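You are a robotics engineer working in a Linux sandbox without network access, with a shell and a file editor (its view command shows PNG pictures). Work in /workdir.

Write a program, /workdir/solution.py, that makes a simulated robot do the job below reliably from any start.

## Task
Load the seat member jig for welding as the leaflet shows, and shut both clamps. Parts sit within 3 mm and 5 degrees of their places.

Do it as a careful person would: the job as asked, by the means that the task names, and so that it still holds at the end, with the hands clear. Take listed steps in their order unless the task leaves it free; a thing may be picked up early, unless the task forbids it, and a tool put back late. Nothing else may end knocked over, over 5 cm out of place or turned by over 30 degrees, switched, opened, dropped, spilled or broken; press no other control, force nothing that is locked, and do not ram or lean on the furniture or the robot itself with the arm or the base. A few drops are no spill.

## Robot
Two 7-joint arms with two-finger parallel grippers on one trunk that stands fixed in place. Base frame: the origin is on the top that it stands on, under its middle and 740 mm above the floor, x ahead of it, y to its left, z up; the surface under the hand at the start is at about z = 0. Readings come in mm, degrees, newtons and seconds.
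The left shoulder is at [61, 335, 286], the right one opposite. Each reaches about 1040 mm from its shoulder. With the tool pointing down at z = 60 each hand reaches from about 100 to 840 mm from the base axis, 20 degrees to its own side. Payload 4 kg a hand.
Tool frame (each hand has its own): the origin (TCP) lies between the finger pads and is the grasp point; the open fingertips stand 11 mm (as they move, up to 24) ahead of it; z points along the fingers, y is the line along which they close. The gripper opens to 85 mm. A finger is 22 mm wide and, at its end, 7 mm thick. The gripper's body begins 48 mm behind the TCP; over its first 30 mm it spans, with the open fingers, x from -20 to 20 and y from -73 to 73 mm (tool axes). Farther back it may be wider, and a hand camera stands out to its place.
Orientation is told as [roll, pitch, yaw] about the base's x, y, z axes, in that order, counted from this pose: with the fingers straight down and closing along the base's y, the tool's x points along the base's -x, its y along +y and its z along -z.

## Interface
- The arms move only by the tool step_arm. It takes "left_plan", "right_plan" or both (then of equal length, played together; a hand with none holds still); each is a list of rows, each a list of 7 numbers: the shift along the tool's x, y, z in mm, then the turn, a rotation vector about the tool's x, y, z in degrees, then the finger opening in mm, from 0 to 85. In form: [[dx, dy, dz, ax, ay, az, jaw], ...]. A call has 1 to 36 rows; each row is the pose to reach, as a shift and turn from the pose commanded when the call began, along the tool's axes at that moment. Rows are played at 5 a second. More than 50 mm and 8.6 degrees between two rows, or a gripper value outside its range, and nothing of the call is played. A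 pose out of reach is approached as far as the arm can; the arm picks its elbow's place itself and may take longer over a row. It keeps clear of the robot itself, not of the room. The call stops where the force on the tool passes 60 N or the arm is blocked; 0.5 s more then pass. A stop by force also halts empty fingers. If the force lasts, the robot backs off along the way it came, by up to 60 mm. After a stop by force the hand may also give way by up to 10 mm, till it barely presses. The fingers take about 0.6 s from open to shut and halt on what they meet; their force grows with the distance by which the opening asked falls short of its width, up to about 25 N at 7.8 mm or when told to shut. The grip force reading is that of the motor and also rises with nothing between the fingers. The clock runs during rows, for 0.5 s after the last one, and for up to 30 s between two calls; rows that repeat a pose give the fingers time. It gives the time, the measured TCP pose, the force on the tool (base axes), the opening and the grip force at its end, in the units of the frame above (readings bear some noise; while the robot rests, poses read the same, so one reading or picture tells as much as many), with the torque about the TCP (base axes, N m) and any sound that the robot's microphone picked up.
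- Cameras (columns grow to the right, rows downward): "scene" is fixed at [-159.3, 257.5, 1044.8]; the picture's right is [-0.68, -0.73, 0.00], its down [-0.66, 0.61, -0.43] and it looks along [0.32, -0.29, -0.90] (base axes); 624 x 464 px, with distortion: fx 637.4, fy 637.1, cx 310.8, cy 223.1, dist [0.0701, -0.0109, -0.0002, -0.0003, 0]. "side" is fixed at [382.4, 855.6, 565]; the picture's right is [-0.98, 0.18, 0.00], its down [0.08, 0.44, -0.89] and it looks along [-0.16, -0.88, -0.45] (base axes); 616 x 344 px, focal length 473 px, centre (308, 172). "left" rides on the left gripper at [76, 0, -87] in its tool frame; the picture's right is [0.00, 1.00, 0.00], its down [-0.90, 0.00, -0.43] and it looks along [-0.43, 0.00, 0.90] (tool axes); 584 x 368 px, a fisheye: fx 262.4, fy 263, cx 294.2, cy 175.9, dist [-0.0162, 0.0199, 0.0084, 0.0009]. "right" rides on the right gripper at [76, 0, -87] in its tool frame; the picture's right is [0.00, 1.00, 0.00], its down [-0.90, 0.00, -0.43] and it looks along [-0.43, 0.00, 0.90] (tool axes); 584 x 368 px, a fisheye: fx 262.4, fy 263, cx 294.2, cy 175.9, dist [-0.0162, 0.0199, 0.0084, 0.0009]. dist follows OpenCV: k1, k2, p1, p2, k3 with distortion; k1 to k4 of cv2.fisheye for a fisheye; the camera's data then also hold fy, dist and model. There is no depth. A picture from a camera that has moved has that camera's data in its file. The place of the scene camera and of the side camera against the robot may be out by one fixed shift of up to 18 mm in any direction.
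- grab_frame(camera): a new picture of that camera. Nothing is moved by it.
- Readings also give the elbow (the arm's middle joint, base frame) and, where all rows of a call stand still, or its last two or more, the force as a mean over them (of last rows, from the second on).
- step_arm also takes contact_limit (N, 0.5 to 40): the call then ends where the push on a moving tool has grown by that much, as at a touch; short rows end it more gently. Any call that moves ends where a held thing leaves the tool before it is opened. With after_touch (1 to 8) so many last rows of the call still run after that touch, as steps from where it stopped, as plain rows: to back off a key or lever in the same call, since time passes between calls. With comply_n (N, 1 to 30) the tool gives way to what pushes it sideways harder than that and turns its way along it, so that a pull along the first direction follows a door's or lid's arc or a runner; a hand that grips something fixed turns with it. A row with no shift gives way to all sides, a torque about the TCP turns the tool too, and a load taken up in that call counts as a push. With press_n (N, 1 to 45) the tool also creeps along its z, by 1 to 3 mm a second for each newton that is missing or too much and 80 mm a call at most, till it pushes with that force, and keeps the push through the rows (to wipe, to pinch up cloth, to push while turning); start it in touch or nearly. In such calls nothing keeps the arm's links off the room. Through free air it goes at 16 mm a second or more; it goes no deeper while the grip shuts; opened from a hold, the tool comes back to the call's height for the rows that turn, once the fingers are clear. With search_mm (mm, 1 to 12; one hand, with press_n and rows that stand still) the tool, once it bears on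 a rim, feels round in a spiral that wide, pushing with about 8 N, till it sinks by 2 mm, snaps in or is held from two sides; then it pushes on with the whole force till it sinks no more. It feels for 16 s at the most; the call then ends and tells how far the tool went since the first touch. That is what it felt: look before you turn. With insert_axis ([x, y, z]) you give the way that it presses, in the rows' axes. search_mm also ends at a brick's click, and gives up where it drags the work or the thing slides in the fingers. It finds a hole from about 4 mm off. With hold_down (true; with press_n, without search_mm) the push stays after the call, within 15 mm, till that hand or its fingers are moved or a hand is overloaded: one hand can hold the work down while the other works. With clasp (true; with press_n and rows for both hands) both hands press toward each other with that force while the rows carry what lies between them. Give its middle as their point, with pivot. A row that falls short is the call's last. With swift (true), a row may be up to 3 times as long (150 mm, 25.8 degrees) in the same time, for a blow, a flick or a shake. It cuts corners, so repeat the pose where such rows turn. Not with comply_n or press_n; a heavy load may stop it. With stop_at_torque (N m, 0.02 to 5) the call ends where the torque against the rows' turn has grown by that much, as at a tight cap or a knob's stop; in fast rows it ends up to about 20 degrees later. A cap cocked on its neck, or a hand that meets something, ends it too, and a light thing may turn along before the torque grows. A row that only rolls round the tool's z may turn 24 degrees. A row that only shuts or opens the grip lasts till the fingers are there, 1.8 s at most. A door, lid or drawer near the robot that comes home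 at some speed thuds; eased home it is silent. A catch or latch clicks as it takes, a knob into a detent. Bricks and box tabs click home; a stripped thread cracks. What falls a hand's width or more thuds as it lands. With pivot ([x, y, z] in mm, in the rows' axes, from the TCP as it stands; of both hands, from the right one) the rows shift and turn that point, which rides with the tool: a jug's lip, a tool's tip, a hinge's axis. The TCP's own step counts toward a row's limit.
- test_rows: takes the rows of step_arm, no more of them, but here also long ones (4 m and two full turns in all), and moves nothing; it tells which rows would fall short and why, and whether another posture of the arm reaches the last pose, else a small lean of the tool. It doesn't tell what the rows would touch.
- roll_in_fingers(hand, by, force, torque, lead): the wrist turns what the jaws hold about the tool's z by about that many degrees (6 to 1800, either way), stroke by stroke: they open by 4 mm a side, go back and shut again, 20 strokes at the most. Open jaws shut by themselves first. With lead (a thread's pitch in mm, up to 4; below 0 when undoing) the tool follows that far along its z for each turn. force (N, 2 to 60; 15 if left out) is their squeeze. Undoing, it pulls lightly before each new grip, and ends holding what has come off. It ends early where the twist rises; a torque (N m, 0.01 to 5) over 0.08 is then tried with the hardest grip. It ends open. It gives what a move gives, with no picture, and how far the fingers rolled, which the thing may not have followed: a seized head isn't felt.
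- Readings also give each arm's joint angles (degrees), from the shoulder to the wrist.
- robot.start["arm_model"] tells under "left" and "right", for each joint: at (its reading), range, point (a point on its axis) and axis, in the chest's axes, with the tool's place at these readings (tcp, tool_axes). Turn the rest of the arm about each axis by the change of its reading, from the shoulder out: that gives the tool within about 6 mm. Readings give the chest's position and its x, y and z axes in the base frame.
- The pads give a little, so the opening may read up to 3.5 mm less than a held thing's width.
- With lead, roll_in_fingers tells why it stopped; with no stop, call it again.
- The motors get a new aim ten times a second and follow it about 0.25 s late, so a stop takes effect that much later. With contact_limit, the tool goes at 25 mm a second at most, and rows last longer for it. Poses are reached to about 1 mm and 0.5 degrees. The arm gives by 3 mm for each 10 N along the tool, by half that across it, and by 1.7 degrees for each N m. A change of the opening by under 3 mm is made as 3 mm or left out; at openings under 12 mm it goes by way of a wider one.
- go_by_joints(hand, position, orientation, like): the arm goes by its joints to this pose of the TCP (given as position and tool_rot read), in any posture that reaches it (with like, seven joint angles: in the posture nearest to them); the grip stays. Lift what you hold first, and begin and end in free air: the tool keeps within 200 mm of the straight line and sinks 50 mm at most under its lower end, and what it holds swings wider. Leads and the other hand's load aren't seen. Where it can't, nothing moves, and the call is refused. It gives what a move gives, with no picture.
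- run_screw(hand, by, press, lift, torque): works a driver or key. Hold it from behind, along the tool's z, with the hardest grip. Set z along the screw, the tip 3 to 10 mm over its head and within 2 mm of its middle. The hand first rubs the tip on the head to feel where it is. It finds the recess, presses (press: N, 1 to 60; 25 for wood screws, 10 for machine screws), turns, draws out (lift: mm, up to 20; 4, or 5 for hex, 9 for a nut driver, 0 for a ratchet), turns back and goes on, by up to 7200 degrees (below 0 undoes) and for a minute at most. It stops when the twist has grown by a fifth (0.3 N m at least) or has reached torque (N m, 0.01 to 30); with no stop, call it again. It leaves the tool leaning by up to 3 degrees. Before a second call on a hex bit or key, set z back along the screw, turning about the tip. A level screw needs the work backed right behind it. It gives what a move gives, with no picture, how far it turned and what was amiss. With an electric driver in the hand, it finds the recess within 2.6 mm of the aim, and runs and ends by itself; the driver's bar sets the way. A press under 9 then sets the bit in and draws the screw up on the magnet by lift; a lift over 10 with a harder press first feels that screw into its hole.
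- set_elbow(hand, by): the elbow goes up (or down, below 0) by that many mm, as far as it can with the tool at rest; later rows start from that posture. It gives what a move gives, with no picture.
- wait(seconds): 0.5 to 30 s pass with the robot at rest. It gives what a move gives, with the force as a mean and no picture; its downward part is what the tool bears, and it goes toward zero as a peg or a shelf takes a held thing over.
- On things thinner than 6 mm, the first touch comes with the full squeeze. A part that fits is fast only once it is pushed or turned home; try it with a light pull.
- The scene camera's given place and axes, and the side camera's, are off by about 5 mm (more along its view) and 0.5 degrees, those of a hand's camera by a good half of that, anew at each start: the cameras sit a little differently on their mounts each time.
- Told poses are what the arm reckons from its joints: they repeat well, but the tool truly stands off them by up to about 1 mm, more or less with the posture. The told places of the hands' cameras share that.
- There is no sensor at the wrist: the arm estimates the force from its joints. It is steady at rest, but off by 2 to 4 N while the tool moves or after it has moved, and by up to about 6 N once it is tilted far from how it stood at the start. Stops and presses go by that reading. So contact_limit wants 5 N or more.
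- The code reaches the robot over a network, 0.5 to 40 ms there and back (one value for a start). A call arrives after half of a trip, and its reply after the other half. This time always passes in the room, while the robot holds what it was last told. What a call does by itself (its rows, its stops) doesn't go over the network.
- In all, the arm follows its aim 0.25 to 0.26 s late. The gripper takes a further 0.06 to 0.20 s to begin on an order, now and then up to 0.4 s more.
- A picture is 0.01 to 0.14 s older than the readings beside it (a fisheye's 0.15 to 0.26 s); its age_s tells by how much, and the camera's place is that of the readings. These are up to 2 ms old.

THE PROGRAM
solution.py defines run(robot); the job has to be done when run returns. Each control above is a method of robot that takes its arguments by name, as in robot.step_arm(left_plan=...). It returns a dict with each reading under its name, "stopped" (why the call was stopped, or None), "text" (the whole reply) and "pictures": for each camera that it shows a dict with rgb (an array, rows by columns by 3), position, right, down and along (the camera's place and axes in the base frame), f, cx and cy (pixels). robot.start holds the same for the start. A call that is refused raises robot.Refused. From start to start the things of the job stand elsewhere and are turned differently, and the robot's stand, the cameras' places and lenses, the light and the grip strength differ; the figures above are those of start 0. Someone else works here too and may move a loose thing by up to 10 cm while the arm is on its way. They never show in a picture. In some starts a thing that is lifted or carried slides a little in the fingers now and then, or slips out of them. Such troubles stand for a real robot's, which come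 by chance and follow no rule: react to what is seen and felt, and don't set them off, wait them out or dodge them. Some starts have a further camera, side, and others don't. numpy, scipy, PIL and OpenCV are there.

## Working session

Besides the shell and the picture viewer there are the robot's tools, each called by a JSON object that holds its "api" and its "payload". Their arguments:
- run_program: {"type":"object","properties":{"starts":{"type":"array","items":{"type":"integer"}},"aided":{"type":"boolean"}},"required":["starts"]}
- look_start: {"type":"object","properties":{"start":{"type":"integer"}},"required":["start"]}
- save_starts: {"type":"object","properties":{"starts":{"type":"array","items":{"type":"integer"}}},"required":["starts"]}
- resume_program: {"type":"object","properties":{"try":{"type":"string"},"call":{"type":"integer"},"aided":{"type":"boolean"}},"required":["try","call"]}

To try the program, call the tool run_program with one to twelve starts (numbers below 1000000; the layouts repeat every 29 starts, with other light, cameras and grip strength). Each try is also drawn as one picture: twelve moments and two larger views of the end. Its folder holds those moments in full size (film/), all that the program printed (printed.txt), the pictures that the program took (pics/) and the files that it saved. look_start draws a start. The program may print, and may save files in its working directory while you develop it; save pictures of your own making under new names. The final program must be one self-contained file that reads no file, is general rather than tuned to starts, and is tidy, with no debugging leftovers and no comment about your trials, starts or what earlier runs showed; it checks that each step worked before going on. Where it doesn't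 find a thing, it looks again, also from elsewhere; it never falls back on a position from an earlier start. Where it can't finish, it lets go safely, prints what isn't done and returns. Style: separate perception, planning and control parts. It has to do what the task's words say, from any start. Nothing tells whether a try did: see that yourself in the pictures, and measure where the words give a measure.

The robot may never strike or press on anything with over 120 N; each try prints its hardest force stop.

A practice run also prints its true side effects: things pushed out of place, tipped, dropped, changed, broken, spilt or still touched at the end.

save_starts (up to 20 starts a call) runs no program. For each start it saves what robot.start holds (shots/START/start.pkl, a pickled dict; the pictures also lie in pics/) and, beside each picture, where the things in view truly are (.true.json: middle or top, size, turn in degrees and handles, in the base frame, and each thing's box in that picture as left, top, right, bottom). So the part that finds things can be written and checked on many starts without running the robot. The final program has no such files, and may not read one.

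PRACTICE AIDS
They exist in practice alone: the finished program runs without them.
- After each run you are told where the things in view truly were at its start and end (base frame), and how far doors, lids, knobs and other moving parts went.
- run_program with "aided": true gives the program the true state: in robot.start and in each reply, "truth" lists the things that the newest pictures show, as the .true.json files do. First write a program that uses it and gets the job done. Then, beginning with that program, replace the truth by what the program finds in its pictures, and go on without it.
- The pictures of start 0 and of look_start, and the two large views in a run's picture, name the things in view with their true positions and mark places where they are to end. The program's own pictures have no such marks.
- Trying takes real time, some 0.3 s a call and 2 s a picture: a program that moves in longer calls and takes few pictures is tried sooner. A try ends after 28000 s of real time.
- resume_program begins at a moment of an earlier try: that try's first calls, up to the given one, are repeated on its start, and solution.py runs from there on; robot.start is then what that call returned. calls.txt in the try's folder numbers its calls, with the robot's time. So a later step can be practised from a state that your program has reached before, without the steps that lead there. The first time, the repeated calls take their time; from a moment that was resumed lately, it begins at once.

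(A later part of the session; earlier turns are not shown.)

```bash
cd /workdir; cat dev/c2_grasps.py dev/d_control.py
```

```text
TILT_LIMITS = (58.0, 67.0)
HOVER = 55.0
TIGHTEST = -0.9
FINGER_SLACK = 22.0
MEETING_HEIGHT, STANDOFF = 460.0, 80.0
SQUARE, ASKEW = (0,), tuple(range(-36, 46, 9))


def up_in(frame):
    """Which way is up in a thing's own axes."""
    return tuple(frame[2, :3].round(3))


@lru_cache(maxsize=None)
def holds(kind, up_before, up_after):
    """Ways to hold a part on its way from one way of resting to another, as (cost, load)."""
    ups, found = np.array([up_before, up_after]), []
    steepest = np.clip(np.degrees(np.arccos(np.clip(ups[0] @ ups[1], -1, 1))) / 2 + 7, *TILT_LIMITS)
    for grip in kind.grips:
        axis, low, high = np.eye(3)[grip.axis], np.array(grip.low, float), np.array(grip.high, float)
        if np.any(abs(ups @ axis) > (0.75, 0.35)):
            continue
        centre, size = (low + high) / 2, (high - low) * (1 - axis)
        face = np.array(list(itertools.product(*(np.arange(0.5 - side / 2, side / 2) if side else [0.0]
                                                 for side in size))))
        face = face[kind.shape.distance(centre + face + (grip.width / 2 - 0.7) * axis) < 0]
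        tip, shifts = fingertip_reach(grip.width), np.arange(-18.0, 18.1, 1.5)
        for turn, lift in itertools.product(range(0, 360, 6), (2.0, 4.5, 8.0, 11.5, 15.0)):
            z = Rotation.from_rotvec(turn * axis, degrees=True).apply(np.roll(axis, 1))
            x = np.cross(axis, z)
            tilts = np.degrees(np.arccos(np.clip(-ups @ z, -1, 1)))
            if tilts.max() > steepest:
                continue
            depths = np.min([(abs(up) @ size / 2 - lift + up @ x * shifts - abs(up @ x) * PAD_HALF_WIDTH) / -(up @ z)
                             for up in ups], 0)
            covered = (abs(face @ x - shifts[:, None]) < PAD_HALF_WIDTH - 0.7) & (face @ z < depths[:, None] - 0.7)
            area = covered.sum(1) + 1e-3
            off_centre = np.linalg.norm(np.cross(covered @ face / area[:, None], ups[1]), axis=1)
            costs = 250 / area + off_centre / 2
            costs += grip.penalty + tilts.mean() / 9 + lift / 8
            for k, sense in itertools.product(np.unique(np.clip(costs.argmin() + [-4, 0, 4], 0, len(shifts) - 1)), (1, -1)):
                if area[k] >= 20:
                    tool = np.eye(4)
                    tool[:3] = np.column_stack([sense * x, sense * axis, z, centre + shifts[k] * x + (depths[k] - tip) * z])
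                    found.append((costs[k] + 2 * (k != costs.argmin()), Load(kind, grip, inverse(tool), grip.width)))
    return found


def between(first, second, count=6):
    """Tool poses on a straight line, all turned like the first."""
    return [shifted(first, share * (second - first)[:3, 3]) for share in np.linspace(0, 1, count)]


@dataclass
class Transfer:
    """How a part gets from where it lies to a goal, which it enters from entry mm above."""
    load: Load
    skew: float
    gap: float
    hover: np.ndarray
    pick: np.ndarray
    goal: np.ndarray
    entry: float

    @property
    def lifted(self):
        return shifted(self.hover, 5 * UP)

    @property
    def place(self):
        return self.goal @ inverse(self.load.held)

    @property
    def above(self):
        return shifted(self.place, (self.entry + self.load.margin + 2) * UP)

    def resembles(self, other):
        return is_alike(self.pick, other.pick) and is_alike(self.place, other.place)


def is_alike(first, second):
    return sum(separation(first, second)) < 13


def release_opening(load):
    return max(load.width + 7, 13.0)


def withdrawn(tool, entry):
    """Where the hand goes once it has let go: straight up from the pins, and backward on the table."""
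    return shifted(tool, (entry + 30) * UP) if entry else backed_off(tool, 45)


def placing_clearance(space, load, goal, entry):
    """How clear the hand stays as it lowers a part to its goal, lets go and withdraws."""
    place = goal @ inverse(load.held)
    coming, going = (between(place, end, 4) for end in (shifted(place, (entry + load.margin) * UP), withdrawn(place, entry)))
    return min(space.hand_clearance(coming, load.width),
               space.adding(load.kind.shape, goal).hand_clearance(going, release_opening(load)))


def strain(spare):
    """The cost of a posture that has so many degrees to spare."""
    return np.where(spare > 1, np.maximum(0, 14 - spare) / 3, np.inf)


def placings(reach, space, load, goals, entry):
    """The goals that a held part can be put at, as (cost, how far the wrist is wound there, goal)."""
    for goal in goals:
        place = goal @ inverse(load.held)
        _, _, wound, spare = reach.posture(np.array([place, shifted(place, (entry + load.margin + 2) * UP)]))
        has_room = entry or space.load_clearance([shifted(place, 8 * UP)], load) > 6
        if spare.min() > 1 and has_room and space.forearm_clearance(reach, [place]) > 0:
            clearance = placing_clearance(space, load, goal, entry)
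            if clearance >= 0:
                yield strain(spare.min()) + max(0, 1.5 - clearance), wound[0], goal


def picking_ways(space, load, frame, pick, width):
    """Clear ways to come down on a part and lift it, as (cost, gap between the fingers, hover pose)."""
    with_part = space.adding(load.kind.shape, frame)
    gaps = [min(width + slack, JAW_OPEN) for slack in (FINGER_SLACK, 12)]
    if max(with_part.hand_clearance([pick], gap) for gap in gaps) < TIGHTEST:
        return
    for way in [UP] if -pick[2, 2] > 0.999 else [-pick[:3, 2], UP]:
        hover = shifted(pick, HOVER * way)
        lifting = between(pick, shifted(hover, 5 * UP))
        if space.load_clearance(lifting[1:], load) > min(1, space.load_clearance([pick], load) - 0.5):
            shut = space.hand_clearance(lifting, width)
            for extra, gap in zip((0, 2), gaps):
                clearance = min(shut, with_part.hand_clearance(between(pick, hover), gap))
                if clearance >= TIGHTEST:
                    yield extra + max(0, 4 - clearance) + 6 * max(0, -clearance), gap, hover


def transfers(reach, space, part, goals, entry, wound_now, skews=SQUARE):
    """An arm's ways to take a part to one of the goals, as (cost, transfer), best first.

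    skews lists by how much the fingers may stand askew to faces that they span with their width.
    """
    middle, order, queue, places = pose(part.middle), itertools.count(), [], {}
    turned = np.array([middle @ pose(rpy=(0, 0, skew)) @ inverse(middle) @ part.frame for skew in skews])
    for cost, load in holds(part.kind, up_in(part.frame), up_in(goals[0])):
        picks = turned @ inverse(load.held)
        _, _, wounds, spares = reach.posture(picks)
        for skew, pick, wound, extra in zip(skews, picks, wounds, strain(spares)):
            if not skew or load.width < 2 * PAD_HALF_WIDTH:
                extra += min(abs(skew), 18) / 3 + abs(wound - wound_now) / 300
                heapq.heappush(queue, (cost + extra, next(order), (load, skew, pick, wound)))
    while queue and np.isfinite(queue[0][0]):
        cost, _, option = heapq.heappop(queue)
        if isinstance(option, Transfer):
            yield cost, option
            continue
        load, skew, pick, wound = option
        ways = picking_ways(space, load, part.frame, pick, load.width * abs(direction(skew)).sum())
        way = min((way for way in ways if reach.spare(way[2]) > 1), key=lambda way: way[0], default=None)
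        if way is None or space.forearm_clearance(reach, [pick]) < 0:
            continue
        eye = transform(pick, HAND_EYE)
        cost += 1.5 * (not space.in_sight(eye, part.middle)) + 4 * max(0, 0.6 - unit(eye - part.middle)[2])
        if load not in places:
            places[load] = list(placings(reach, space, load, goals, entry))
        for extra, place_wound, goal in places[load]:
            total = cost + way[0] + extra + abs(place_wound - wound) / 150
            heapq.heappush(queue, (total, next(order), Transfer(load, skew, *way[1:], pick, goal, entry)))


def touches(part, angle):
    """Poses of the shut fingers just short of a part that they would push this way, as (cost, pose)."""
    shape, way, tips = part.kind.shape, direction(angle), gripper_points(0)[0]
    tips, steps = tips[tips[:, 2] > -10], np.arange(-shape.radius - 20, shape.radius, 1.5)
    bottom = transform(part.frame, shape.corners)[:, 2].min()
    for turn, lift, aside in itertools.product((0, 90, 180, 270), (2.5, 6, 11, 17), (0, -0.3, 0.3)):
        place = np.r_[part.middle[:2], bottom + lift + fingertip_reach(0)] + aside * shape.radius * direction(angle + 90)
        tool = tool_pose(place, (0, 0, angle + turn))
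        swept = transform(inverse(part.frame), transform(tool, tips) + steps[:, None, None] * way)
        gaps = shape.distance(swept.reshape(-1, 3)).reshape(len(steps), -1).min(1)
        for k in np.flatnonzero((gaps[:-3] > 2) & (gaps[1:-2] <= 2) & (gaps[3:] < 0)):
            glancing = 1.5 - (gaps[k] - gaps[k + 1])
            yield 3 * glancing + (turn % 180 == 0) / 3 + lift / 15 + 2 * abs(aside), shifted(tool, steps[k] * way)


def shoves(reach, space, part):
    """An arm's ways to push a part to where it has more room, as first and last pose, best first."""
    points, lengths, options = transform(part.frame, part.kind.shape.points) + 2 * UP, np.arange(0, 41, 2), []
    for angle in range(0, 360, 15):
        gaps = np.array([space.distance(points + length * direction(angle)) for length in lengths])
        is_free = np.cumprod(np.all(gaps > min(gaps[0].min(), 0) - 0.5, 1)) * (lengths > 2)
        room = is_free * (np.minimum(gaps, 25).mean(1) + lengths / 40)
        if is_free.any():
            push = (lengths[room.argmax()] + 3) * direction(angle)
            options += [(cost - room.max(), first, shifted(first, push)) for cost, first in touches(part, angle)]
    with_part = space.adding(part.kind.shape, part.frame)
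    for _, first, last in sorted(options, key=lambda option: option[0]):
        down, up = (between(end, shifted(end, HOVER * UP), 4) for end in (first, last))
        if (reach.spare(*down, *up) > 1 and with_part.hand_clearance(down, 0) > 0
                and space.hand_clearance(between(first, last, 10) + up, 0) > 0
                and space.forearm_clearance(reach, [first, last]) > 0):
            yield first, last


def free_spots(space, reaches, jig, kind, near):
    """Places before the jig with room to set a part down and take it anew, the handiest first."""
    spots = transform(jig, level_grid((-360, -260), (34, 9), 20.0, 4.0).reshape(-1, 3))
    room = np.min([space.distance(spots + z * UP, 200.0) for z in (0, 60)], 0) - min(kind.shape.radius, 60)
    tools = lambda reach: np.array([tool_pose(spot + 25 * UP, (0, 0, heading(reach.shoulder - spot))) for spot in spots])
    spare = np.max([reach.posture(tools(reach))[3] for reach in reaches], 0)
    costs = np.linalg.norm(spots - near, axis=1) / 50 + np.maximum(60 - room, 0) / 6 + np.maximum(20 - spare, 0) / 3
    chosen = []
    for k in np.argsort(costs):
        if room[k] > -0.15 * kind.shape.radius and spots[k, 0] > 60 and all(np.linalg.norm(spots[k] - other) > 70 for other in chosen):
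            chosen.append(spots[k])
    return chosen


def parking_goals(kind, lie, spot):
    return [kind.resting(lie, *spot[:2], yaw) for yaw in range(0, 360, 30)]


def uprightness(lie):
    return pose(rpy=lie)[2, 2]


def righter_lies(part):
    """The ways of putting a part down that leave it nearer to upright than it is; the best first."""
    lies = sorted(part.kind.lies + part.kind.tumbles, key=uprightness, reverse=True)
    return [lie for lie in lies if uprightness(lie) > part.frame[2, 2] + 0.3]


def has_way_on(reaches, space, jig, part):
    """Whether a hand could take a part to its seat, or else turn it nearer to upright where it lies."""
    seat = next(seat for seat in SEATS if seat.kind is part.kind)
    aims = [(parking_goals(part.kind, lie, part.middle), 0) for lie in righter_lies(part)]
    return any(next(transfers(reach, space, part, goals, entry, 0.0), None)
               for goals, entry in aims or [(part.kind.twins(jig @ seat.place), seat.entry)] for reach in reaches)


def halts(reaches, space, jig, part):
    """Where a part can be put so that it lies better for its way to the jig, as lists of goals; the best first."""
    kind, spots = part.kind, free_spots(space, reaches, jig, part.kind, part.middle)
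    for lie, spot in itertools.product(righter_lies(part), spots[:3]):
        yield parking_goals(kind, lie, spot)
    for lie, spot in itertools.product(kind.lies, spots[:6]):
        goals = parking_goals(kind, lie, spot)
        if abs(uprightness(lie) - part.frame[2, 2]) < 0.5 and holds(kind, up_in(part.frame), up_in(goals[0])):
            goals = [goal for goal in goals if sum(separation(goal, part.frame)) > 25
                     and has_way_on(reaches, space, jig, Sighting(kind, goal, 1.0))]
            if goals:
                yield goals


def backed_off(tool, distance):
    return shifted(tool, -distance * tool[:3, 2])


def way_in(reach, tool):
    """The path on which a hand leans over from its own side to a pose between the arms."""
    near = stance_of(backed_off(tool, STANDOFF), 180)
    return np.array([np.r_[reach.lookout(0, 420)[:2, 3], MEETING_HEIGHT, 0, 0, near[5]], near, stance_of(tool, near[5])])


def free_holds(load):
    """The ways to hold a part from its upper side that stay clear of a hand that has it as this load."""
    in_the_way = gripper_shape(round(load.width))
    for cost, other in holds(load.kind, tuple(UP), tuple(UP)):
        tool = load.held @ inverse(other.held)
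        points = [transform(backed_off(tool, distance), gripper_points(round(other.width + slack))[0])
                  for distance, slack in ((0, 0), (0, FINGER_SLACK), (10, FINGER_SLACK), (20, FINGER_SLACK))]
        if in_the_way.distance(np.vstack(points)).min() > 2.5:
            yield cost, other


def takeovers(taker, options, frame):
    """An arm's ways to take a part in the air by one of these holds, as (cost, load, pose), best first."""
    ways = []
    for cost, load in options:
        tool = frame @ inverse(load.held)
        extra = strain(taker.spare(*tools_along(way_in(taker, tool)))) + 30 * max(tool[2, 2], 0)
        ways.append((cost + extra, load, tool))
    return sorted((way for way in ways if np.isfinite(way[0])), key=lambda way: way[0])


def meetings(giver, taker, load):
    """Poses between the arms in which a hand can hold out its load to the other one, the best first."""
    options, ranked = sorted(free_holds(load), key=lambda option: option[0])[:30], []
    for tilt, ahead, spin in itertools.product((75, 86), (360, 420, 480), (0, 180)):
        tool = tool_pose((ahead, 0, MEETING_HEIGHT), (0, tilt, 90 * giver.outward)) @ pose(rpy=(0, 0, spin))
        extra = strain(giver.spare(*tools_along(way_in(giver, tool)))) + abs(giver.posture(tool[None])[2][0]) / 100
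        ranked += [(cost + extra, tool) for cost, _, _ in takeovers(taker, options, tool @ load.held)[:1]]
    return [tool for cost, tool in sorted(ranked, key=lambda option: option[0]) if np.isfinite(cost)]


# =============================================================================
# Control: moving the arms and working the grippers
# =============================================================================

FELL_SHORT = "the arm fell short"


class Setback(Exception):
    """A step didn't work out; the job may try it again."""


class Impasse(Exception):
    """The job can't be finished."""


class Body:
    """The robot: its latest readings, its cameras and its two arms."""

    def __init__(self, robot):
        self.robot, self.readings = robot, robot.start
        self.mounts = {}
        self.arms = {hand: Arm(self, hand) for hand in HANDS}

    def call(self, control, **arguments):
        """Use a control that moves or waits; returns why it was stopped, if it was."""
        try:
            self.readings = getattr(self.robot, control)(**arguments)
        except self.robot.Refused as refusal:
            raise Setback(f"{control} was refused: {refusal}") from refusal
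        return self.readings["stopped"]

    def heard(self, sound):
        return any(sound in said for said in self.readings["text"].split("heard:")[1:])

    def view(self, camera):
        picture = self.robot.grab_frame(camera=camera)["pictures"][camera]
        if camera in HANDS:
            return View(camera, picture, self.mounts, self.arms[camera].tool, self.arms[camera].width)
        return View(camera, picture, self.mounts)


class Arm:
    """One arm with its gripper. aim is the pose that it was last told to take, and load what it holds."""

    MAX_ROWS = 36

    def __init__(self, body, hand):
        self.body, self.hand = body, hand
        self.reach = Reach(body.readings, hand)
        self.aim = self.tool
        self.opening = float(np.clip(self.width, 0, JAW_OPEN))
        self.load = None

    def _read(self, name):
        return np.array(self.body.readings[f"{self.hand}_{name}"], float)

    @property
    def tool(self):
        return tool_pose(self._read("position"), self._read("tool_rot"))

    @property
    def stance(self):
        return self.reach.stance(self.aim, self._read("joint angles")[6])

    @property
    def wound(self):
        return float(self.reach.posture(self.aim[None])[2][0])

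    @property
    def width(self):
        return float(self._read("gripper_width"))

    @property
    def force(self):
        return self._read("ft_force")

    @property
    def is_tangled(self):
        """Whether the upper arm has swung round or back, or the wrist has folded the other way."""
        _, lean, roll, _, _, flex, _ = self._read("joint angles")
        return lean < -10 or abs(roll) > 110 or flex < 0

    @property
    def is_holding(self):
        return self.load is not None and self.spans(self.load.grip.width, self.load.width)

    def spans(self, least, most):
        """Whether the shut fingers stand as they should on a thing of such a width."""
        return max(least - 4, 1.0) < self.width < most + 3

    def _rows(self, tools):
        """Rows that lead through these poses, with turns that run on past half a circle."""
        rows, last = [], np.zeros(3)
        for tool in tools:
            row = twist_of(inverse(self.aim) @ tool)
            other_way = row[3:] - 360 * unit(row[3:])
            last = min((row[3:], other_way), key=lambda turn: np.linalg.norm(turn - last))
            rows.append([round(float(value), 3) for value in (*row[:3], *last, self.opening)])
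        return {f"{self.hand}_plan": rows}

    def _play(self, tools, **options):
        stopped = self.body.call("step_arm", **self._rows(tools), **options)
        distance, angle = separation(tools[-1], self.tool)
        if stopped or distance > 5 or angle > 2.5:
            self.aim = self.tool
            return stopped or FELL_SHORT
        lag = twist_of(inverse(tools[-1]) @ self.tool)
        self.aim = tools[-1] @ twist(lag * (0.0 if options else 0.25))
        return None

    def would_reach(self, path):
        """Ask the robot whether it can follow this path."""
        path = next(fine for fine in (subdivide(path, 40 * k, 12 * k)[1:] for k in (1, 1.5, 2, 3, 4, 8))
                    if len(fine) <= self.MAX_ROWS or len(path) > self.MAX_ROWS)
        if not len(path):
            return True
        path = path[np.unique(np.linspace(0, len(path) - 1, self.MAX_ROWS).round().astype(int))]
        try:
            return "every row is in reach" in self.body.robot.test_rows(**self._rows(tools_along(path)))["text"]
        except self.body.robot.Refused:
            return False

    def follow(self, path, pace=40.0, **options):
        """Go along a path at up to pace mm a row, easing in and out; returns why it stopped, if it did."""
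        fine = subdivide(path, pace / 8, min(7.0, 1.5 + pace / 6) / 8)
        marks = [0]
        while marks[-1] < len(fine) - 1:
            left = len(fine) - 1 - marks[-1]
            marks.append(marks[-1] + min(8, 2 + marks[-1], 2 + left // 3, left))
        tools = list(tools_along(fine[marks[1:] or marks]))
        while tools:
            count = next((k for k, tool in enumerate(tools) if separation(self.aim, tool)[1] > 160), len(tools))
            count = min(count, self.MAX_ROWS)
            stopped = self._play(tools[:count], **options)
            if stopped:
                return stopped
            tools = tools[count:]
        return None

    def line_to(self, tool, pace=40.0, **options):
        start = self.stance
        return self.follow(np.array([start, stance_of(tool, start[5])]), pace, **options)

    def travel(self, route):
        """Follow a route through free air; tells whether the arm reached its end."""
        for leg in zip(route, route[1:]):
            stopped = self.follow(np.array(leg), 40.0 if self.load is None else 25.0)
            if stopped == FELL_SHORT:
                return False
            if stopped:
                raise Setback(f"the {self.hand} hand was stopped on its way: {stopped}")
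        return True

    def lean_out(self):
        """Draw back from between the arms to the hand's own side."""
        path = way_in(self.reach, self.aim)[::-1]
        if not self.follow(path[:2], 10):
            self.follow(path[1:], 25)

    def rub(self, about):
        """Press lightly on what the load has met, and shift and turn it a little in this frame."""
        pressing = shifted(self.aim, -1.5 * UP)
        steps = ((0, 0), (1.8, 0), (-1.8, 0), (-1.4, 1.1), (1.4, 1.1), (1.4, -1.1), (-1.4, -1.1), (0, 0))
        self._play([about @ pose((0, across, 0), (0, 0, turn)) @ inverse(about) @ pressing
                    for first, second in zip(steps, steps[1:]) for across, turn in np.linspace(first, second, 3)])

    def set_jaws(self, opening):
        self.opening = float(np.clip(opening, 0, JAW_OPEN))
        self._play([self.aim] * 2)

    def settle(self):
        self.body.call("wait", seconds=0.5)

    def untangle(self, azimuth):
        """From high above the table, go by the joints to the usual posture at a lookout."""
        tool = self.reach.lookout(azimuth)
        self.body.call("go_by_joints", hand=self.hand, position=tool[:3, 3].tolist(),
                       orientation=tool_rpy(tool).tolist(), like=self.reach.usual_joints(azimuth))
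        self.aim = self.tool

    def raise_elbow(self):
        """Bring the elbow back up where it has drifted to one side."""
        highest = self.reach.posture(self.tool[None])[0][0]
        elbow = self._read("elbow")
        if np.linalg.norm(highest - elbow) > 70:
            self.body.call("set_elbow", hand=self.hand, by=float(highest[2] - elbow[2] + 5))
            self.aim = self.tool
```

```bash
cd /workdir; cat dev/z_debug.py dev/z_inject.py dev/show.sh dev/lg.py dev/t46.py; ls runs
```

```text
# ---------------- development logging (not part of the final program)
import pickle, sys, time, traceback
np.set_printoptions(precision=1, suppress=True, linewidth=200)
_TXT=[];_print=print
def print(*a,file=None):
    _TXT.append(' '.join(map(str,a)).replace('load/<genexpr>/move/','').replace('<genexpr>/','').replace('; the commanded pose is now the measured one','').replace("['contact_limit']",'CL'))
    if not _TXT[-1].startswith(' '): _print(_TXT[-1][:130])
_LOG=[];_run=run;_J={}
def _stack():
    f=sys._getframe(2);n=[]
    while f:
        if f.f_code.co_name not in('call','_play','follow','wrapped','run','<module>','<listcomp>','view','_view','look','<lambda>') and 'self' in f.f_locals and type(f.f_locals['self']).__name__ in('Job','Arm'): n.append(f.f_code.co_name)
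        f=f.f_back
    return '/'.join(n[::-1])
def _view(self,camera):
    r=self.robot.grab_frame(camera=camera);picture=r['pictures'][camera];tr=r.get('truth');tr=tr['things'] if isinstance(tr,dict) else tr
    v=View(camera,picture,self.mounts,self.arms[camera].tool,self.arms[camera].width) if camera in HANDS else View(camera,picture,self.mounts);v.n=len(_LOG)
    pic=dict(picture);pic['rgb']=cv2.imencode('.png',picture['rgb'])[1]
    sc=_J['job'].scene if 'job' in _J else None
    room=None
    if sc and not np.array_equal(sc.room.heights,_J.get('room')) and sc.loose: _J['room']=sc.room.heights.copy();room=_J['room'].astype(np.int16)
    _LOG.append(dict(cam=camera,room=room,load=self.arms[camera].load and self.arms[camera].load.held if camera in HANDS else None,tag=_stack(),pic=pic,tool=v.tool,width=self.arms[camera].width if camera in HANDS else None,truth=tr,mounts={k:m.copy() for k,m in self.mounts.items()},jig=sc and sc.jig,t=self.readings['t'],seated=sc and {s.name:f.frame for s,f in sc.seated.items()},clamps=sc and dict(sc.clamps),loose=sc and [(p.kind.name,p.frame) for p in sc.loose]))
    return v
Body.view=_view
_ocall=Body.call
def _call(self,control,**a):
    s=_ocall(self,control,**a);r=self.readings
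    h='left' if 'left_plan' in a else 'right' if 'right_plan' in a else a.get('hand')
    st=_stack();extra=[l for l in str(r.get('text','')).split('\n') if 'sound' in l.lower() or 'click' in l or 'thud' in l]
    if s or extra or (h and ('rub' in st or len(a)>1) and control=='step_arm' and not st.endswith('take/line_to')):
        print(f"  t={r['t']:.0f} {st} {h} {[k for k in a if not k.endswith('plan')]}",*([np.array(r[h+'_position']),np.array(r[h+'_tool_rot']),'F',np.array(r[h+'_ft_force']),'w',r[h+'_gripper_width']] if h else []),(s or '')[:110],*[e[:150] for e in extra])
    return s
Body.call=_call
_ofif=fit_in_fingers;_SUP=[0]
def fit_in_fingers(*a):
    r=_ofif(*a);_SUP[0]=round(r[1],2);return r
_ofit=fit_held
def fit_held(view,kind,held,*a,**k):
    r=_ofit(view,kind,held,*a,**k);_LOG[view.n].update(kind=kind.name,held0=held.copy(),held1=r.copy())
    print(f'  #{view.n} held {kind.name} change',twist_of(r@inverse(held)),'support',_SUP[0],_err(view,kind,view.tool@r));return r
_ocon=confirm_part
def confirm_part(view,part,known):
    r=_ocon(view,part,known);f=fit_shape([view],part.kind.shape,part.frame,(8,5,3,2),hiders=known)
    print(f'  #{view.n} confirm {part.kind.name}',twist_of(inverse(part.frame)@f),round(edge_support([view],part.kind.shape,f,known),2));_LOG[view.n].update(kind=part.kind.name,seen=f)
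    return r
_ogr=fit_gripped
def fit_gripped(view,kind,frame,known,*a):
    r=_ogr(view,kind,frame,known,*a);_LOG[view.n].update(kind=kind.name,seen=frame if r is None else r,expected=frame)
    print(f'  #{view.n} gripped {kind.name}',*(['NONE',_err(view,kind,frame)] if r is None else [twist_of(inverse(frame)@r),_err(view,kind,r)]),'support',_SUP[0]);return r
_ose=fit_seated
def fit_seated(views,kind,goal,known):
    r=_ose(views,kind,goal,known);_LOG[views[-1].n].update(seen=goal,kind=kind.name)
    print(f'  #{views[-1].n} seated {kind.name}',np.round(r[0],2),twist_of(inverse(goal)@r[1]),_err(views[-1],kind,goal));return r
_olv=lever_angle
def lever_angle(views,mount,known):
    r=_olv(views,mount,known);print(f'  #{views[-1].n} lever',np.round(r,2),[(t['name'][:3],t['now']) for t in _LOG[-1]['truth'] or [] if 'now' in t]);return r
def _err(view,kind,frame):
    m=transform(frame,kind.shape.middle);T=[t for t in _LOG[view.n]['truth'] or [] if kind.name in t['name']]
    if not T: return ''
    t=min(T,key=lambda t:np.linalg.norm(m-t['centre']));return f"true-est {np.array(t['centre'])-m} tilt {t.get('tilt')}"
def _desc(sc,p): return (p.kind.name[:5],round(np.degrees(np.arccos(np.clip(p.frame[2,2],-1,1)))),transform(inverse(sc.jig),p.middle).round().tolist(),round(float(p.score),2))
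def _tru(sc,views,kind): return {(tuple(transform(inverse(sc.jig),t['centre']).round().tolist()),t.get('tilt')) for v in views for t in _LOG[v.n]['truth'] or [] if kind.name in t['name']}
_ofl=Scene.find_laid_out
def _fl(self,views):
    _ofl(self,views);print(f'  #{views[-1].n} loose:',[_desc(self,p) for p in self.loose])
    for kind in (CHANNEL,NUT,ANGLE,BRIDGE):
        if self.lacking(kind)>0: print('LACKING',kind.name,_tru(self,views,kind))
Scene.find_laid_out=_fl
_osi=Job.sightings
def _si(self,kind):
    for views,finds in _osi(self,kind):
        print(f'  #{[v.n for v in views]} finds',[_desc(self.scene,p) for p in finds],'true',_tru(self.scene,views,kind));yield views,finds
Job.sightings=_si
_ocf=Scene.confirm_find
def _cf(self,find,earlier,closer):
    n=len(self.loose);_ocf(self,find,earlier,closer);print(f'  #{[v.n for v in closer]} confirm_find',_desc(self,self.loose[-1]) if len(self.loose)>n else 'REJECTED')
Scene.confirm_find=_cf
_oap=Job.approach
def _ap(self,part,goals,entry,skews):
    t=time.process_time();r=_oap(self,part,goals,entry,skews)
    print('  approach',part.kind.name,'entry',round(entry),'goal tilt',round(np.degrees(np.arccos(np.clip(goals[0][2,2],-1,1)))),*((self.arm.hand,'axis',r.load.grip.axis,'skew',r.skew,'gap',r.gap,tool_rpy(r.pick).round(),tool_rpy(r.place).round()) if r else ('NONE',)),f'{time.process_time()-t:.0f}s');return r
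Job.approach=_ap
_owr=Arm.would_reach
def _wr(self,path):
    rb=self.body.robot
    class Spy:
        Refused=rb.Refused
        def test_rows(s,**a):
            try: r=rb.test_rows(**a)
            except rb.Refused as e: _J['why']=str(e);raise
            _J['why']=r['text'];_J['rows']=len(next(iter(a.values())));return r
    self.body.robot=Spy();r=_owr(self,path);self.body.robot=rb
    if not r: print('  unreachable',_stack()[-24:],self.hand,path[-1].round(),_J.get('rows'),_J['why'].split('(')[-1][:100],self._read('joint angles').round())
    return r
Arm.would_reach=_wr
_opl=Arm._play
def _pl(self,tools,**o):
    r=_opl(self,tools,**o)
    if r==FELL_SHORT: print('  SHORT',_stack(),self.hand,tools[-1][:3,3],tool_rpy(tools[-1]),np.round(separation(tools[-1],self.tool),1),self._read('joint angles'),[l for l in self.body.readings['text'].split('\n') if not l.startswith(('left_','right_','t:','chest'))])
    return r
Arm._play=_pl
_oinit=Job.__init__
def _init(self,robot): _oinit(self,robot);_J['job']=self
Job.__init__=_init
_olg=Job.let_go
def _lg(self): print(' '+traceback.format_exc());_olg(self)
Job.let_go=_lg
_oun=Arm.untangle
def _un(self,az):
    j=self._read('joint angles');_oun(self,az);print('  untangled',self.hand,j,'->',self._read('joint angles'))
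Arm.untangle=_un
_osh=Job.shove
def _sh(self,part):
    d=_desc(self.scene,part);t=time.process_time();r=_osh(self,part);print('  shove',d,r,f'{time.process_time()-t:.0f}s');return r
Job.shove=_sh
def run(robot):
    t=time.process_time()
    try: _run(robot)
    except Exception: print(' '+traceback.format_exc());print(traceback.format_exc().strip().split('\n')[-1])
    finally: pickle.dump(_LOG,open('log.pkl','wb'));print('cpu',round(time.process_time()-t));open('debug.txt','w').write('\n'.join(_TXT)+'\n')
_oto=Job.lean_in
def _to(self,tool):
    r=_oto(self,tool);print('  lean_in',r,self.arm.hand,self.arm.stance,self.arm._read('joint angles'));return r
Job.lean_in=_to


# ---- practice only: let go of a part near the jig, to exercise the recovery
_odl=Job.deliver;_INJ={}
def _dl(self,goal,entry):
    arm=self.arm;kind=arm.load.kind
    if 'rng' not in _INJ:
        st=self.body.robot.start;_INJ['rng']=rng=np.random.default_rng(int(abs(st['left_position'][0]*1000+st['right_position'][1]*77)))
        _INJ['which']=set(rng.choice(5,2,replace=False,p=[.1,.25,.15,.25,.25]).tolist())
    rng=_INJ['rng'];k=len(self.scene.seated)
    if entry and k in _INJ['which']:
        _INJ['which'].discard(k)
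        above=shifted(goal,(entry+arm.load.margin+2)*UP)@inverse(arm.load.held)
        route=next(routes(arm.reach,self.scene.space(),arm.stance,arm.reach.stance(above),arm.load.width,arm.load),None)
        if route is not None:
            fine=subdivide(route,4,2);d=np.linalg.norm(fine[:,:2]-fine[-1,:2],axis=1);want=rng.uniform(8,85)
            n=max(1,int(np.argmax(d<want)))
            if not arm.follow(fine[:n+1:4] if n>8 else fine[:n+1],25):
                arm.set_jaws(arm.load.width+22);arm.line_to(shifted(arm.aim,30*UP),20);arm.set_jaws(0)
                raise Setback(f'INJECTED drop of {kind.name} at {transform(inverse(self.scene.jig),arm.aim[:3,3]).round()}')
    return _odl(self,goal,entry)
Job.deliver=_dl
#!/bin/bash
# show.sh RUN [width]: condensed debug log
grep -v "seated\|^  t=.*CL.*w [0-9.]* *$" /workdir/runs/$1/debug.txt | awk '/unreachable/{c++; if(c>1) next} !/unreachable/{c=0} /NONE [0-9]*s$/{d++; if(d>1) next} !/NONE [0-9]*s$/{d=0} {print}' | sed 's/do\/\|load\/\|_pl \|_dl\/\|_ap\/\|_sh\/\|line_to\///g; s/bracket //; s/  */ /g' | cut -c1-${2:-170}
import sys,time;sys.path.insert(0,'/workdir/dev')
from util import *
import subprocess
subprocess.run('cd /workdir/dev; cat a_models.py b1_views.py b2_parts.py b2b_fallen.py b3_room.py b4_scene.py c1_routes.py c2_grasps.py $(ls c3_*.py 2>/dev/null) d_control.py e_job.py > core.py',shell=True)
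exec(open('/workdir/dev/core.py').read())
np.set_printoptions(precision=2,suppress=True,linewidth=200)
KIND={k.name:k for k in KINDS}
def getlog(run):
    L=pickle.load(open(run if run.endswith('.pkl') else f'/workdir/runs/{run}/log.pkl','rb'))
    for l in L: l['pic']['rgb']=cv2.imdecode(l['pic']['rgb'],1)
    return L
def mkview(l,mounts=None): return View(l['cam'],l['pic'],l['mounts'] if mounts is None else mounts,l['tool'],l['width'] or 85)
def draw(v,things,z=2,crop=None,text=''):
    im=cv2.resize(gam(v.rgb.astype(np.uint8)[:,:,::-1],.75),None,fx=z,fy=z,interpolation=cv2.INTER_CUBIC)
    for (shape,f),c in zip(things,[(0,0,255),(255,0,255),(0,255,255),(255,255,0)]*3):
        P=transform(f,shape.points[shape.outline(transform(inverse(f),v.eye))])
        for p in v.project(P): cv2.circle(im,tuple(((p+.5)*z*8-4).astype(int)),7,c,-1,cv2.LINE_AA,3)
    if crop is not None:
        c,hw,hh=crop;u=((v.project(c)+.5)*z).astype(int);pad=2000
        im=np.pad(im,((hh,hh),(hw,hw),(0,0)))[np.clip(u[1],0,im.shape[0]):,np.clip(u[0],0,im.shape[1]):][:2*hh,:2*hw].copy()
    cv2.putText(im,text,(5,15),0,.5,(0,255,255));return im
def things_of(l):
    T=l['truth'] or [];return T['things'] if isinstance(T,dict) else T
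if __name__=='__main__':
    L=getlog(sys.argv[1]);ims=[];z=float(sys.argv[2])
    for n in map(int,sys.argv[3:]):
        l=L[n];v=mkview(l);th=[]
        if 'seen' in l: th.append((KIND[l['kind']].shape,l['seen']))
        if 'held1' in l: th.append((KIND[l['kind']].shape,l['tool']@l['held1']))
        ims.append(draw(v,th,z,text=f"#{n} {l['tag']}"))
    cv2.imwrite('/workdir/pics/a.png',tile(ims,max(1,int(1800/584/z))))
def rebuild(L,n,s):
    l=L[n];sc=Scene();sc.jig=l['jig'];sc.clamps=l['clamps']
    rooms=[x['room'] for x in L[:n+1] if x.get('room') is not None]
    if rooms: sc.room.heights=rooms[-1].astype(float)
    else:
        for x in L[:n]:
            if 'survey' in x['tag'] or 'find_jig' in x['tag']: sc.room.carve(mkview(x,l['mounts']))
        for shape, frame in [(JIG, sc.jig), (Shape(TRUNK_FOOT), np.eye(4))] + sc.on_jig(): sc.room.hand_over(shape, frame, 15)
        for x in L[:n+1]:
            for k,f in x['loose'] or []: sc.room.hand_over(KIND[k].shape,f,15)
    sc.loose=[Sighting(KIND[k],f,1) for k,f in l['loose']];sc.seated={st:Sighting(st.kind,l['seated'][st.name],1) for st in SEATS if st.name in l['seated']}
    st=start(s%29);return sc,{h:Reach(st,h) for h in HANDS}
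from lg import *
import sys
# plan for the fallen part in a logged state: RUN:n:kindprefix
for a in sys.argv[1:]:
    run,n,kn=a.split(':');n=int(n);s=int(run.split('start')[1])
    L=pickle.load(open(f'/workdir/runs/{run}/log.pkl','rb'));n=min(n,len(L)-1)
    sc,R=rebuild(L,n,s)
    kind=[k for k in KINDS if k.name.startswith(kn)][0]
    if sc.lacking(kind)>0:
        for x in L[:n+1]:
            if x['pic']['rgb'].ndim<3: x['pic']['rgb']=cv2.imdecode(x['pic']['rgb'],1)
        V=[mkview(x,L[n]['mounts']) for x in L[n-2:n+1]]
        c=[t for x in L[n-2:n+1] for t in x['truth'] if kind.name in t['name'] and np.linalg.norm(np.array(t['centre'])-np.array(V[-1].tool[:3,3]))<250]
        c=max(c,key=lambda t:t['tilt'])
        sc.add_loose(find_fallen(V,kind,np.array(c['centre'],float),12,sc.known())[:1])
    for part in sc.next_parts(kind):
        sp=sc.space(part);seat=sc.open_seats(kind)[0];t=time.process_time()
        def best(goals,entry,sk):
            o=[(x[0],h,x[1]) for h,r in R.items() for x in itertools.islice(transfers(r,sp,part,goals,entry,0,sk),1)]
            return min(o,key=lambda x:x[0],default=None)
        b=best(kind.twins(sc.jig@seat.place),seat.entry,SQUARE);how='seat'
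        if b is None:
            spots=free_spots(sp,list(R.values()),sc.jig,kind,part.middle)[:1]
            for lie,spot in itertools.product(better_lies(kind,part.frame),spots*0):
                b=best(parking_goals(kind,lie,spot),0,ASKEW);how=lie
                if b: break
        J=inverse(sc.jig)
        print(a,transform(J,part.middle).round(),tool_rpy(J@part.frame@FINGERS_DOWN).round(),'->',*((how,round(b[0],1),b[1],'axis',b[2].load.grip.axis,'skew',b[2].skew,tool_rpy(b[2].pick).round(),tool_rpy(b[2].place).round()) if b else ('NONE',)),f'{time.process_time()-t:.0f}s',flush=True)
        for h,r in R.items():
            t=time.process_time();o=list(itertools.islice(shoves(r,sp,part),2))
            print('   shove',h,[((J@f)[:3,3].round(),(J@l)[:3,3].round(),tool_rpy(J@f)[2].round()) for f,l in o],f'{time.process_time()-t:.0f}s')
004_start0
005_start1
006_start1
007_start0
007_start1
008_start12
008_start13
008_start2
008_start21
008_start25
008_start28
008_start3
008_start4
009_start1
010_start1
011_start13
011_start2
012_start3
012_start5
012_start6
012_start7
012_start8
012_start9
013_start1
013_start10
013_start11
013_start12
013_start14
013_start15
013_start16
013_start17
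013_start18
013_start2
013_start4
013_start7
014_start0
014_start19
014_start2
014_start20
014_start21
014_start22
014_start23
014_start24
014_start25
014_start26
014_start27
014_start28
015_start30
015_start33
015_start34
015_start37
015_start38
015_start39
015_start41
015_start44
015_start45
015_start47
015_start48
015_start52
016_start30
017_start0
017_start10
017_start20
017_start21
017_start28
017_start33
018_start0
019_start0
020_start0
020_start101
020_start102
020_start103
020_start104
020_start105
020_start106
020_start107
020_start108
020_start109
021_start101
021_start102
021_start103
021_start107
021_start108
021_start109
021_start110
021_start111
022_start200
022_start201
022_start202
022_start203
022_start204
022_start205
022_start206
022_start207
022_start208
022_start209
022_start210
022_start211
023_start111
024_start111
025_start111
```

```bash
cd /workdir; dev/show.sh 021_start102 190 | head -70
```

```text
 #11 loose: [('chann', 0, [58.0, -214.0, 8.0], 0.79), ('bridg', 0, [255.0, -116.0, 12.0], 0.83), ('angle', 0, [-65.0, -109.0, 21.0], 0.8), ('weld ', 0, [-11.0, -183.0, 4.0], 0.77), ('weld ',
 approach channel entry 45 goal tilt 0 left axis 1 skew 0 gap 80.0 [ -0. -0. 134.] [ 0. -0. -135.] 3s
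 #12 confirm channel [-0.5 -0. 0. 0. -0. 0.1] 0.8
 #13 gripped channel [ 0. -0.4 0.2 0. 0. -0.1] true-est [ 0.3 0.3 -0.1] tilt 0 support 0.8
 #14 held channel change [ 0.1 0. -0.7 0. -0.1 0. ] support 0.82 true-est [-0.6 0.7 -0.4] tilt 0
 #15 held channel change [0.1 0.1 0.2 0. 0. 0. ] support 0.82 true-est [-0.3 0.5 -0.4] tilt 0
 approach weld nut entry 19 goal tilt 0 left axis 0 skew 0 gap 41.0 [ -0. -0. 145.] [ 0. 0. 135.] 1s
 #17 confirm weld nut [ 0. 0.4 -0. 0. 0. 1.8] 0.84
 #18 gripped weld nut [-0. 0.5 0. 0. -0. -0. ] true-est [ 0.5 -0.4 0.4] tilt 1 support 0.75
INJECTED drop of weld nut at [-33. -29. 125.]
 #[19, 20] finds [('weld ', 0, [-200.0, -169.0, 4.0], 0.68)] true {((-199.0, -169.0, 5.0), 0), ((-32.0, -26.0, 57.0), 0)}
 #[21, 22, 23] confirm_find ('weld ', 0, [-199.0, -169.0, 4.0], 0.85)
 approach weld nut entry 19 goal tilt 0 NONE 17s
 approach weld nut entry 0 goal tilt 0 left axis 1 skew -36 gap 48.53924268668099 [ 0. 6. 51.] [ 0. 6. 60.] 59s
 #24 confirm weld nut [ 1.2 -0.2 -0. 0. 0. -2.2] 0.83
 #25 gripped weld nut [ 0.2 0.9 0. -0. -0.1 36. ] true-est [ 0.7 -1.1 0.4] tilt 0 support 0.57
 #26 held weld nut change [-0. -0.4 -0.4 0.1 0.1 0.1] support 0.75 true-est [-0.1 -1.2 -0. ] tilt 0
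 #[27, 28] finds [('weld ', 0, [-140.0, -241.0, 4.0], 0.73)] true {((-140.0, -241.0, 5.0), 0), ((-32.0, -26.0, 57.0), 0)}
 #[29, 30, 31] confirm_find ('weld ', 0, [-140.0, -240.0, 4.0], 0.81)
 #[27, 28, 32, 33, 34] finds [('weld ', 0, [-140.0, -240.0, 4.0], 0.79)] true {((-140.0, -241.0, 5.0), 0), ((-32.0, -26.0, 57.0), 0)}
 #[35, 36, 37] confirm_find ('weld ', 0, [-140.0, -240.0, 5.0], 0.87)
 approach weld nut entry 19 goal tilt 0 NONE 15s
 approach weld nut entry 0 goal tilt 0 left axis 0 skew 45 gap 48.8700576850888 [ -0. 0. 104.] [ 0. -0. 90.] 39s
 #38 confirm weld nut [ 0.4 -0.2 -0. -0. -0. -0.5] 0.91
 #39 gripped weld nut [-0.2 -0. -0. -0. -0. 44.9] true-est [-0.7 -0.5 0.5] tilt 0 support 0.69
 #40 held weld nut change [-0.1 0.3 -0.6 0. -0. -0.1] support 0.78 true-est [-0.7 -0.8 0.1] tilt 0
 #[41, 42] finds [('weld ', 0, [-181.0, -160.0, 4.0], 0.74)] true {((-32.0, -26.0, 57.0), 0), ((-181.0, -161.0, 5.0), 0)}
 #[43, 44, 45] confirm_find ('weld ', 0, [-181.0, -160.0, 5.0], 0.82)
 #[41, 42, 46, 47, 48] finds [('weld ', 0, [-181.0, -160.0, 4.0], 0.82)] true {((-32.0, -26.0, 57.0), 0), ((-181.0, -161.0, 5.0), 0)}
 #[49, 50, 51] confirm_find ('weld ', 0, [-181.0, -160.0, 5.0], 0.82)
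 approach weld nut entry 19 goal tilt 0 NONE 16s
 approach weld nut entry 0 goal tilt 0 left axis 0 skew -27 gap 47.554943454630376 [ -0. 0. 154.] [ 0. 0. 150.] 45s
 #52 confirm weld nut [ 0. 0.3 -0. 0. 0. -0.4] 0.81
 #53 gripped weld nut [-0.5 0.8 0.1 -0. 0. 18. ] true-est [-0.5 0.9 0.3] tilt 0 support 0.53
 #54 held weld nut change [-0. -0. -0.6 -0. 0.1 0.1] support 0.48 true-est [ 0.1 1. -0.6] tilt 0
 #[55, 56] finds [('weld ', 0, [-239.0, -220.0, 4.0], 0.83)] true {((-240.0, -220.0, 5.0), 0), ((-32.0, -26.0, 57.0), 0)}
 #[57, 58, 59] confirm_find ('weld ', 0, [-240.0, -220.0, 5.0], 0.84)
 #[55, 56, 60, 61, 62] finds [('weld ', 0, [-239.0, -220.0, 4.0], 0.83)] true {((-240.0, -220.0, 5.0), 0), ((-32.0, -26.0, 57.0), 0)}
 #[63, 64, 65] confirm_find ('weld ', 0, [-240.0, -220.0, 4.0], 0.85)
 approach weld nut entry 19 goal tilt 0 NONE 15s
 approach weld nut entry 0 goal tilt 0 left axis 0 skew 45 gap 48.8700576850888 [-0. -0. 87.] [ 0. -0. 90.] 45s
 #66 confirm weld nut [ 0.5 -0.3 -0. 0. 0. 0.2] 0.9
 #67 gripped weld nut [ 0.9 -0.2 0. 0.1 0. -44.9] true-est [ 0.7 -0.1 0.3] tilt 1 support 0.73
 #68 held weld nut change [-0.1 -0.2 -0.4 -0. -0. -0. ] support 0.66 true-est [0.4 0.2 0. ] tilt 1
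 #[69, 70] finds [('weld ', 0, [-140.0, -221.0, 4.0], 0.73)] true {((-32.0, -26.0, 57.0), 0), ((-140.0, -221.0, 5.0), 0)}
 #[71, 72, 73] confirm_find ('weld ', 0, [-140.0, -221.0, 5.0], 0.78)
 #[69, 70, 74, 75, 76] finds [('weld ', 0, [-140.0, -221.0, 5.0], 0.81)] true {((-32.0, -26.0, 57.0), 0), ((-140.0, -221.0, 5.0), 0)}
 #[77, 78, 79] confirm_find ('weld ', 0, [-140.0, -221.0, 5.0], 0.84)
 approach weld nut entry 19 goal tilt 0 NONE 15s
 approach weld nut entry 0 goal tilt 0 left axis 1 skew 45 gap 48.8700576850888 [ 0. -0. 136.] [ 0. 0. 120.] 43s
 #80 confirm weld nut [ 0.4 0. -0. 0. -0. -1.1] 0.82
 #81 gripped weld nut [ 0.3 0.8 0. 0. 0.2 -44.9] true-est [ 0.7 -0. 0.3] tilt 0 support 0.69
 #82 held weld nut change [ 0. -0.2 -1.4 0. -0.2 0. ] support 0.77 true-est [-0.4 0.3 -0.9] tilt 0
 #[83, 84] finds [('weld ', 0, [-200.0, -160.0, 4.0], 0.73)] true {((-200.0, -160.0, 5.0), 0), ((-32.0, -26.0, 57.0), 0)}
 #[85, 86, 87] confirm_find ('weld ', 0, [-200.0, -160.0, 5.0], 0.82)
 #[83, 84, 88, 89, 90] finds [('weld ', 0, [-200.0, -160.0, 4.0], 0.77)] true {((-200.0, -160.0, 5.0), 0), ((-32.0, -26.0, 57.0), 0)}
 #[91, 92, 93] confirm_find ('weld ', 0, [-200.0, -160.0, 5.0], 0.81)
 approach weld nut entry 19 goal tilt 0 NONE 16s
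 approach weld nut entry 0 goal tilt 0 left axis 0 skew -9 gap 43.738333307072004 [ 0. -0. 112.] [ 0. 0. 90.] 49s
 #94 confirm weld nut [ 0.3 0.5 -0. 0. -0. -0.8] 0.85
 #95 gripped weld nut [ 0.3 1.3 0.1 -0. -0. -9. ] true-est [0.1 0.5 0.2] tilt 1 support 0.58
 #96 held weld nut change [-0. 0. -0.9 0. -0. -0.1] support 0.58 true-est [-0.1 0.3 -0.7] tilt 1
 #[97, 98] finds [('weld ', 0, [-280.0, -141.0, 4.0], 0.74)] true {((-280.0, -140.0, 5.0), 0), ((-32.0, -26.0, 57.0), 0)}
 #[99, 100, 101] confirm_find ('weld ', 0, [-280.0, -140.0, 4.0], 0.81)
 #[97, 98, 102, 103, 104] finds [('weld ', 0, [-280.0, -140.0, 4.0], 0.84)] true {((-280.0, -140.0, 5.0), 0), ((-32.0, -26.0, 57.0), 0)}
 #[105, 106, 107] confirm_find ('weld ', 0, [-280.0, -140.0, 5.0], 0.83)
 approach weld nut entry 19 goal tilt 0 NONE 11s
 approach weld nut entry 0 goal tilt 0 left axis 1 skew 45 gap 48.8700576850888 [ -0. 0. 143.] [ 0. 0. 150.] 47s
 #108 confirm weld nut [-0.3 -0.2 -0. -0. -0. -0.4] 0.76
 #109 gripped weld nut [-0.7 -0.8 0.1 0. 0.1 44.9] true-est [1.1 0. 0.6] tilt 0 support 0.72
```

```bash
cd /workdir; dev/show.sh 021_start109 190 | head -50
```

```text
 #11 loose: [('chann', 0, [83.0, -220.0, 8.0], 0.69), ('bridg', 0, [285.0, -50.0, 12.0], 0.72), ('angle', 0, [-143.0, -271.0, 21.0], 0.7), ('weld ', 0, [-101.0, -164.0, 4.0], 0.74), ('weld '
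 approach channel entry 45 goal tilt 0 left axis 1 skew 0 gap 80.0 [ 0. 0. -63.] [ 0. -0. -135.] 3s
 #12 confirm channel [-0.3 -0.3 0. -0. 0. -0.1] 0.87
 #13 gripped channel [ 0. 0.2 0. 0. -0. 0. ] true-est [-0.2 0.8 0. ] tilt 0 support 0.81
INJECTED drop of channel at [ -1. -31. 180.]
 #[14, 15] finds [] true {((-8.0, -87.0, 16.0), 163)}
 #[14, 15, 16, 17, 18] finds [('chann', 163, [-9.0, -87.0, 16.0], 0.69)] true {((-8.0, -87.0, 16.0), 163)}
 #[19, 20, 21] confirm_find ('chann', 163, [-9.0, -87.0, 16.0], 0.65)
 approach channel entry 45 goal tilt 0 NONE 0s
 approach channel entry 0 goal tilt 180 left axis 1 skew 0 gap 80.0 [ -17. -0. -136.] [ 0. 0. -120.] 2s
 #22 confirm channel [ 0. 0.4 -0.1 0. 0. 0.1] 0.88
 #23 gripped channel [-0.1 0.1 0.1 -0. 0. -0.1] true-est [0.2 1.5 0.2] tilt 163 support 0.89
 t=208 rearrange/move/take/left [] [503.9 331.6 87.1] [ -16.7 -0.2 -135.6] F [-0.3 -0.3 -1.7] w 28.8 stopped in row 7 (left hand): the held thing left the tool
lifting the channel was stopped
 #[24, 25] finds [('chann', 180, [-11.0, -102.0, 8.0], 0.69)] true {((-10.0, -102.0, 8.0), 180)}
 #[26, 27, 28] confirm_find ('chann', 180, [-11.0, -102.0, 8.0], 0.71)
 approach channel entry 45 goal tilt 0 NONE 0s
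 approach channel entry 0 goal tilt 180 left axis 1 skew 0 gap 80.0 [ -0. -0. -136.] [ 0. 0. -150.] 11s
 #29 confirm channel [-0.2 0.1 0. 0. -0. 0.1] 0.82
 SHORT rearrange/move/take/set_jaws left [499.1 333.3 31.1] [ -0. -0. -135.9] [8.9 0.5] [ 8.3 39.5 13.3 107.9 -15.2 33.8 -29.6] ["left joints allow a turn about the tool's z of: [280.0, -190
 #30 gripped channel NONE true-est [ 0.9 1.7 -0.2] tilt 180 support 0.2
 SHORT rearrange/move/take/line_to left [499.1 333.3 86.1] [ -0. -0. -135.9] [8.3 0.6] [ 10. 35.3 15.2 106.1 -13.2 40.9 -31.5] ["left joints allow a turn about the tool's z of: [280.0, -190.
the fingers didn't get hold of the channel
 #[31, 32] finds [('chann', 180, [-9.0, -101.0, 8.0], 0.68)] true set()
 #[33, 34, 35] confirm_find ('chann', 180, [-9.0, -101.0, 8.0], 0.7)
 approach channel entry 45 goal tilt 0 NONE 0s
 approach channel entry 0 goal tilt 180 left axis 1 skew 0 gap 80.0 [ -0. -0. -136.] [ 0. 0. -150.] 16s
 #36 confirm channel [-0.7 0.2 0. -0. -0. 0.1] 0.78
 SHORT rearrange/move/take/set_jaws left [513.6 348.2 30.9] [ -0. -0. -135.8] [9.3 0.2] [ -4.2 40.6 -2.2 104. 2.2 35.2 -43.5] ["left joints allow a turn about the tool's z of: [270.0, -190.0
 #37 gripped channel NONE support 0.21
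 SHORT rearrange/move/take/line_to left [513.6 348.2 85.9] [ -0. -0. -135.8] [9. 0.3] [ -3.4 36.3 -1.9 103.2 1.9 40.8 -43.9] ["left joints allow a turn about the tool's z of: [270.0, -190.0]
the fingers didn't get hold of the channel
 #[38, 39] finds [('chann', 180, [-8.0, -104.0, 8.0], 0.69)] true set()
 #[40, 41, 42] confirm_find ('chann', 180, [-8.0, -104.0, 8.0], 0.71)
 approach channel entry 45 goal tilt 0 NONE 0s
 approach channel entry 0 goal tilt 180 left axis 1 skew 0 gap 80.0 [ 0. 0. 44.] [-0. 0. 30.] 6s
 #43 confirm channel [ 0.5 -0.2 0. 0. 0. -0.1] 0.82
 SHORT rearrange/move/take/set_jaws left [502. 334.4 30.9] [ 0. 0. 43.8] [9.3 0.3] [-29.7 49.8 -45.8 105.4 48.9 46.5 94.4] ["left joints allow a turn about the tool's z of: [100.0, -360.0]"]
 #44 gripped channel NONE true-est [2. 0.6 0. ] tilt 180 support 0.19
 SHORT rearrange/move/take/line_to left [502. 334.4 85.9] [ 0. 0. 43.8] [9.2 0.4] [-31.2 46.1 -49. 104.3 44.4 51.3 96.9] ["left joints allow a turn about the tool's z of: [100.0, -360.0]"]
the fingers didn't get hold of the channel
 #[45, 46] finds [('chann', 180, [-7.0, -104.0, 8.0], 0.68)] true {((-6.0, -104.0, 8.0), 180)}
 #[47, 48, 49] confirm_find ('chann', 180, [-7.0, -104.0, 8.0], 0.68)
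 approach channel entry 45 goal tilt 0 NONE 0s
 approach channel entry 0 goal tilt 180 left axis 1 skew 0 gap 80.0 [-0. 0. 44.] [-0. 0. 30.] 8s
 #50 confirm channel [ 0.4 0. 0. 0. 0. -0.1] 0.81
 #51 gripped channel [ 0.5 0. 0.2 0. -0. 0. ] true-est [ 0.4 -0.1 -0. ] tilt 180 support 0.84
 t=546 rearrange/move/take/left [] [517.2 348.7 81.8] [ 0. -0.1 43.9] F [ 0.2 -1.2 0.5] w 3.6 stopped in row 6 (left hand): the held thing left the tool
lifting the channel was stopped
 #[52, 53] finds [('chann', 180, [-9.0, -103.0, 8.0], 0.67)] true set()
```

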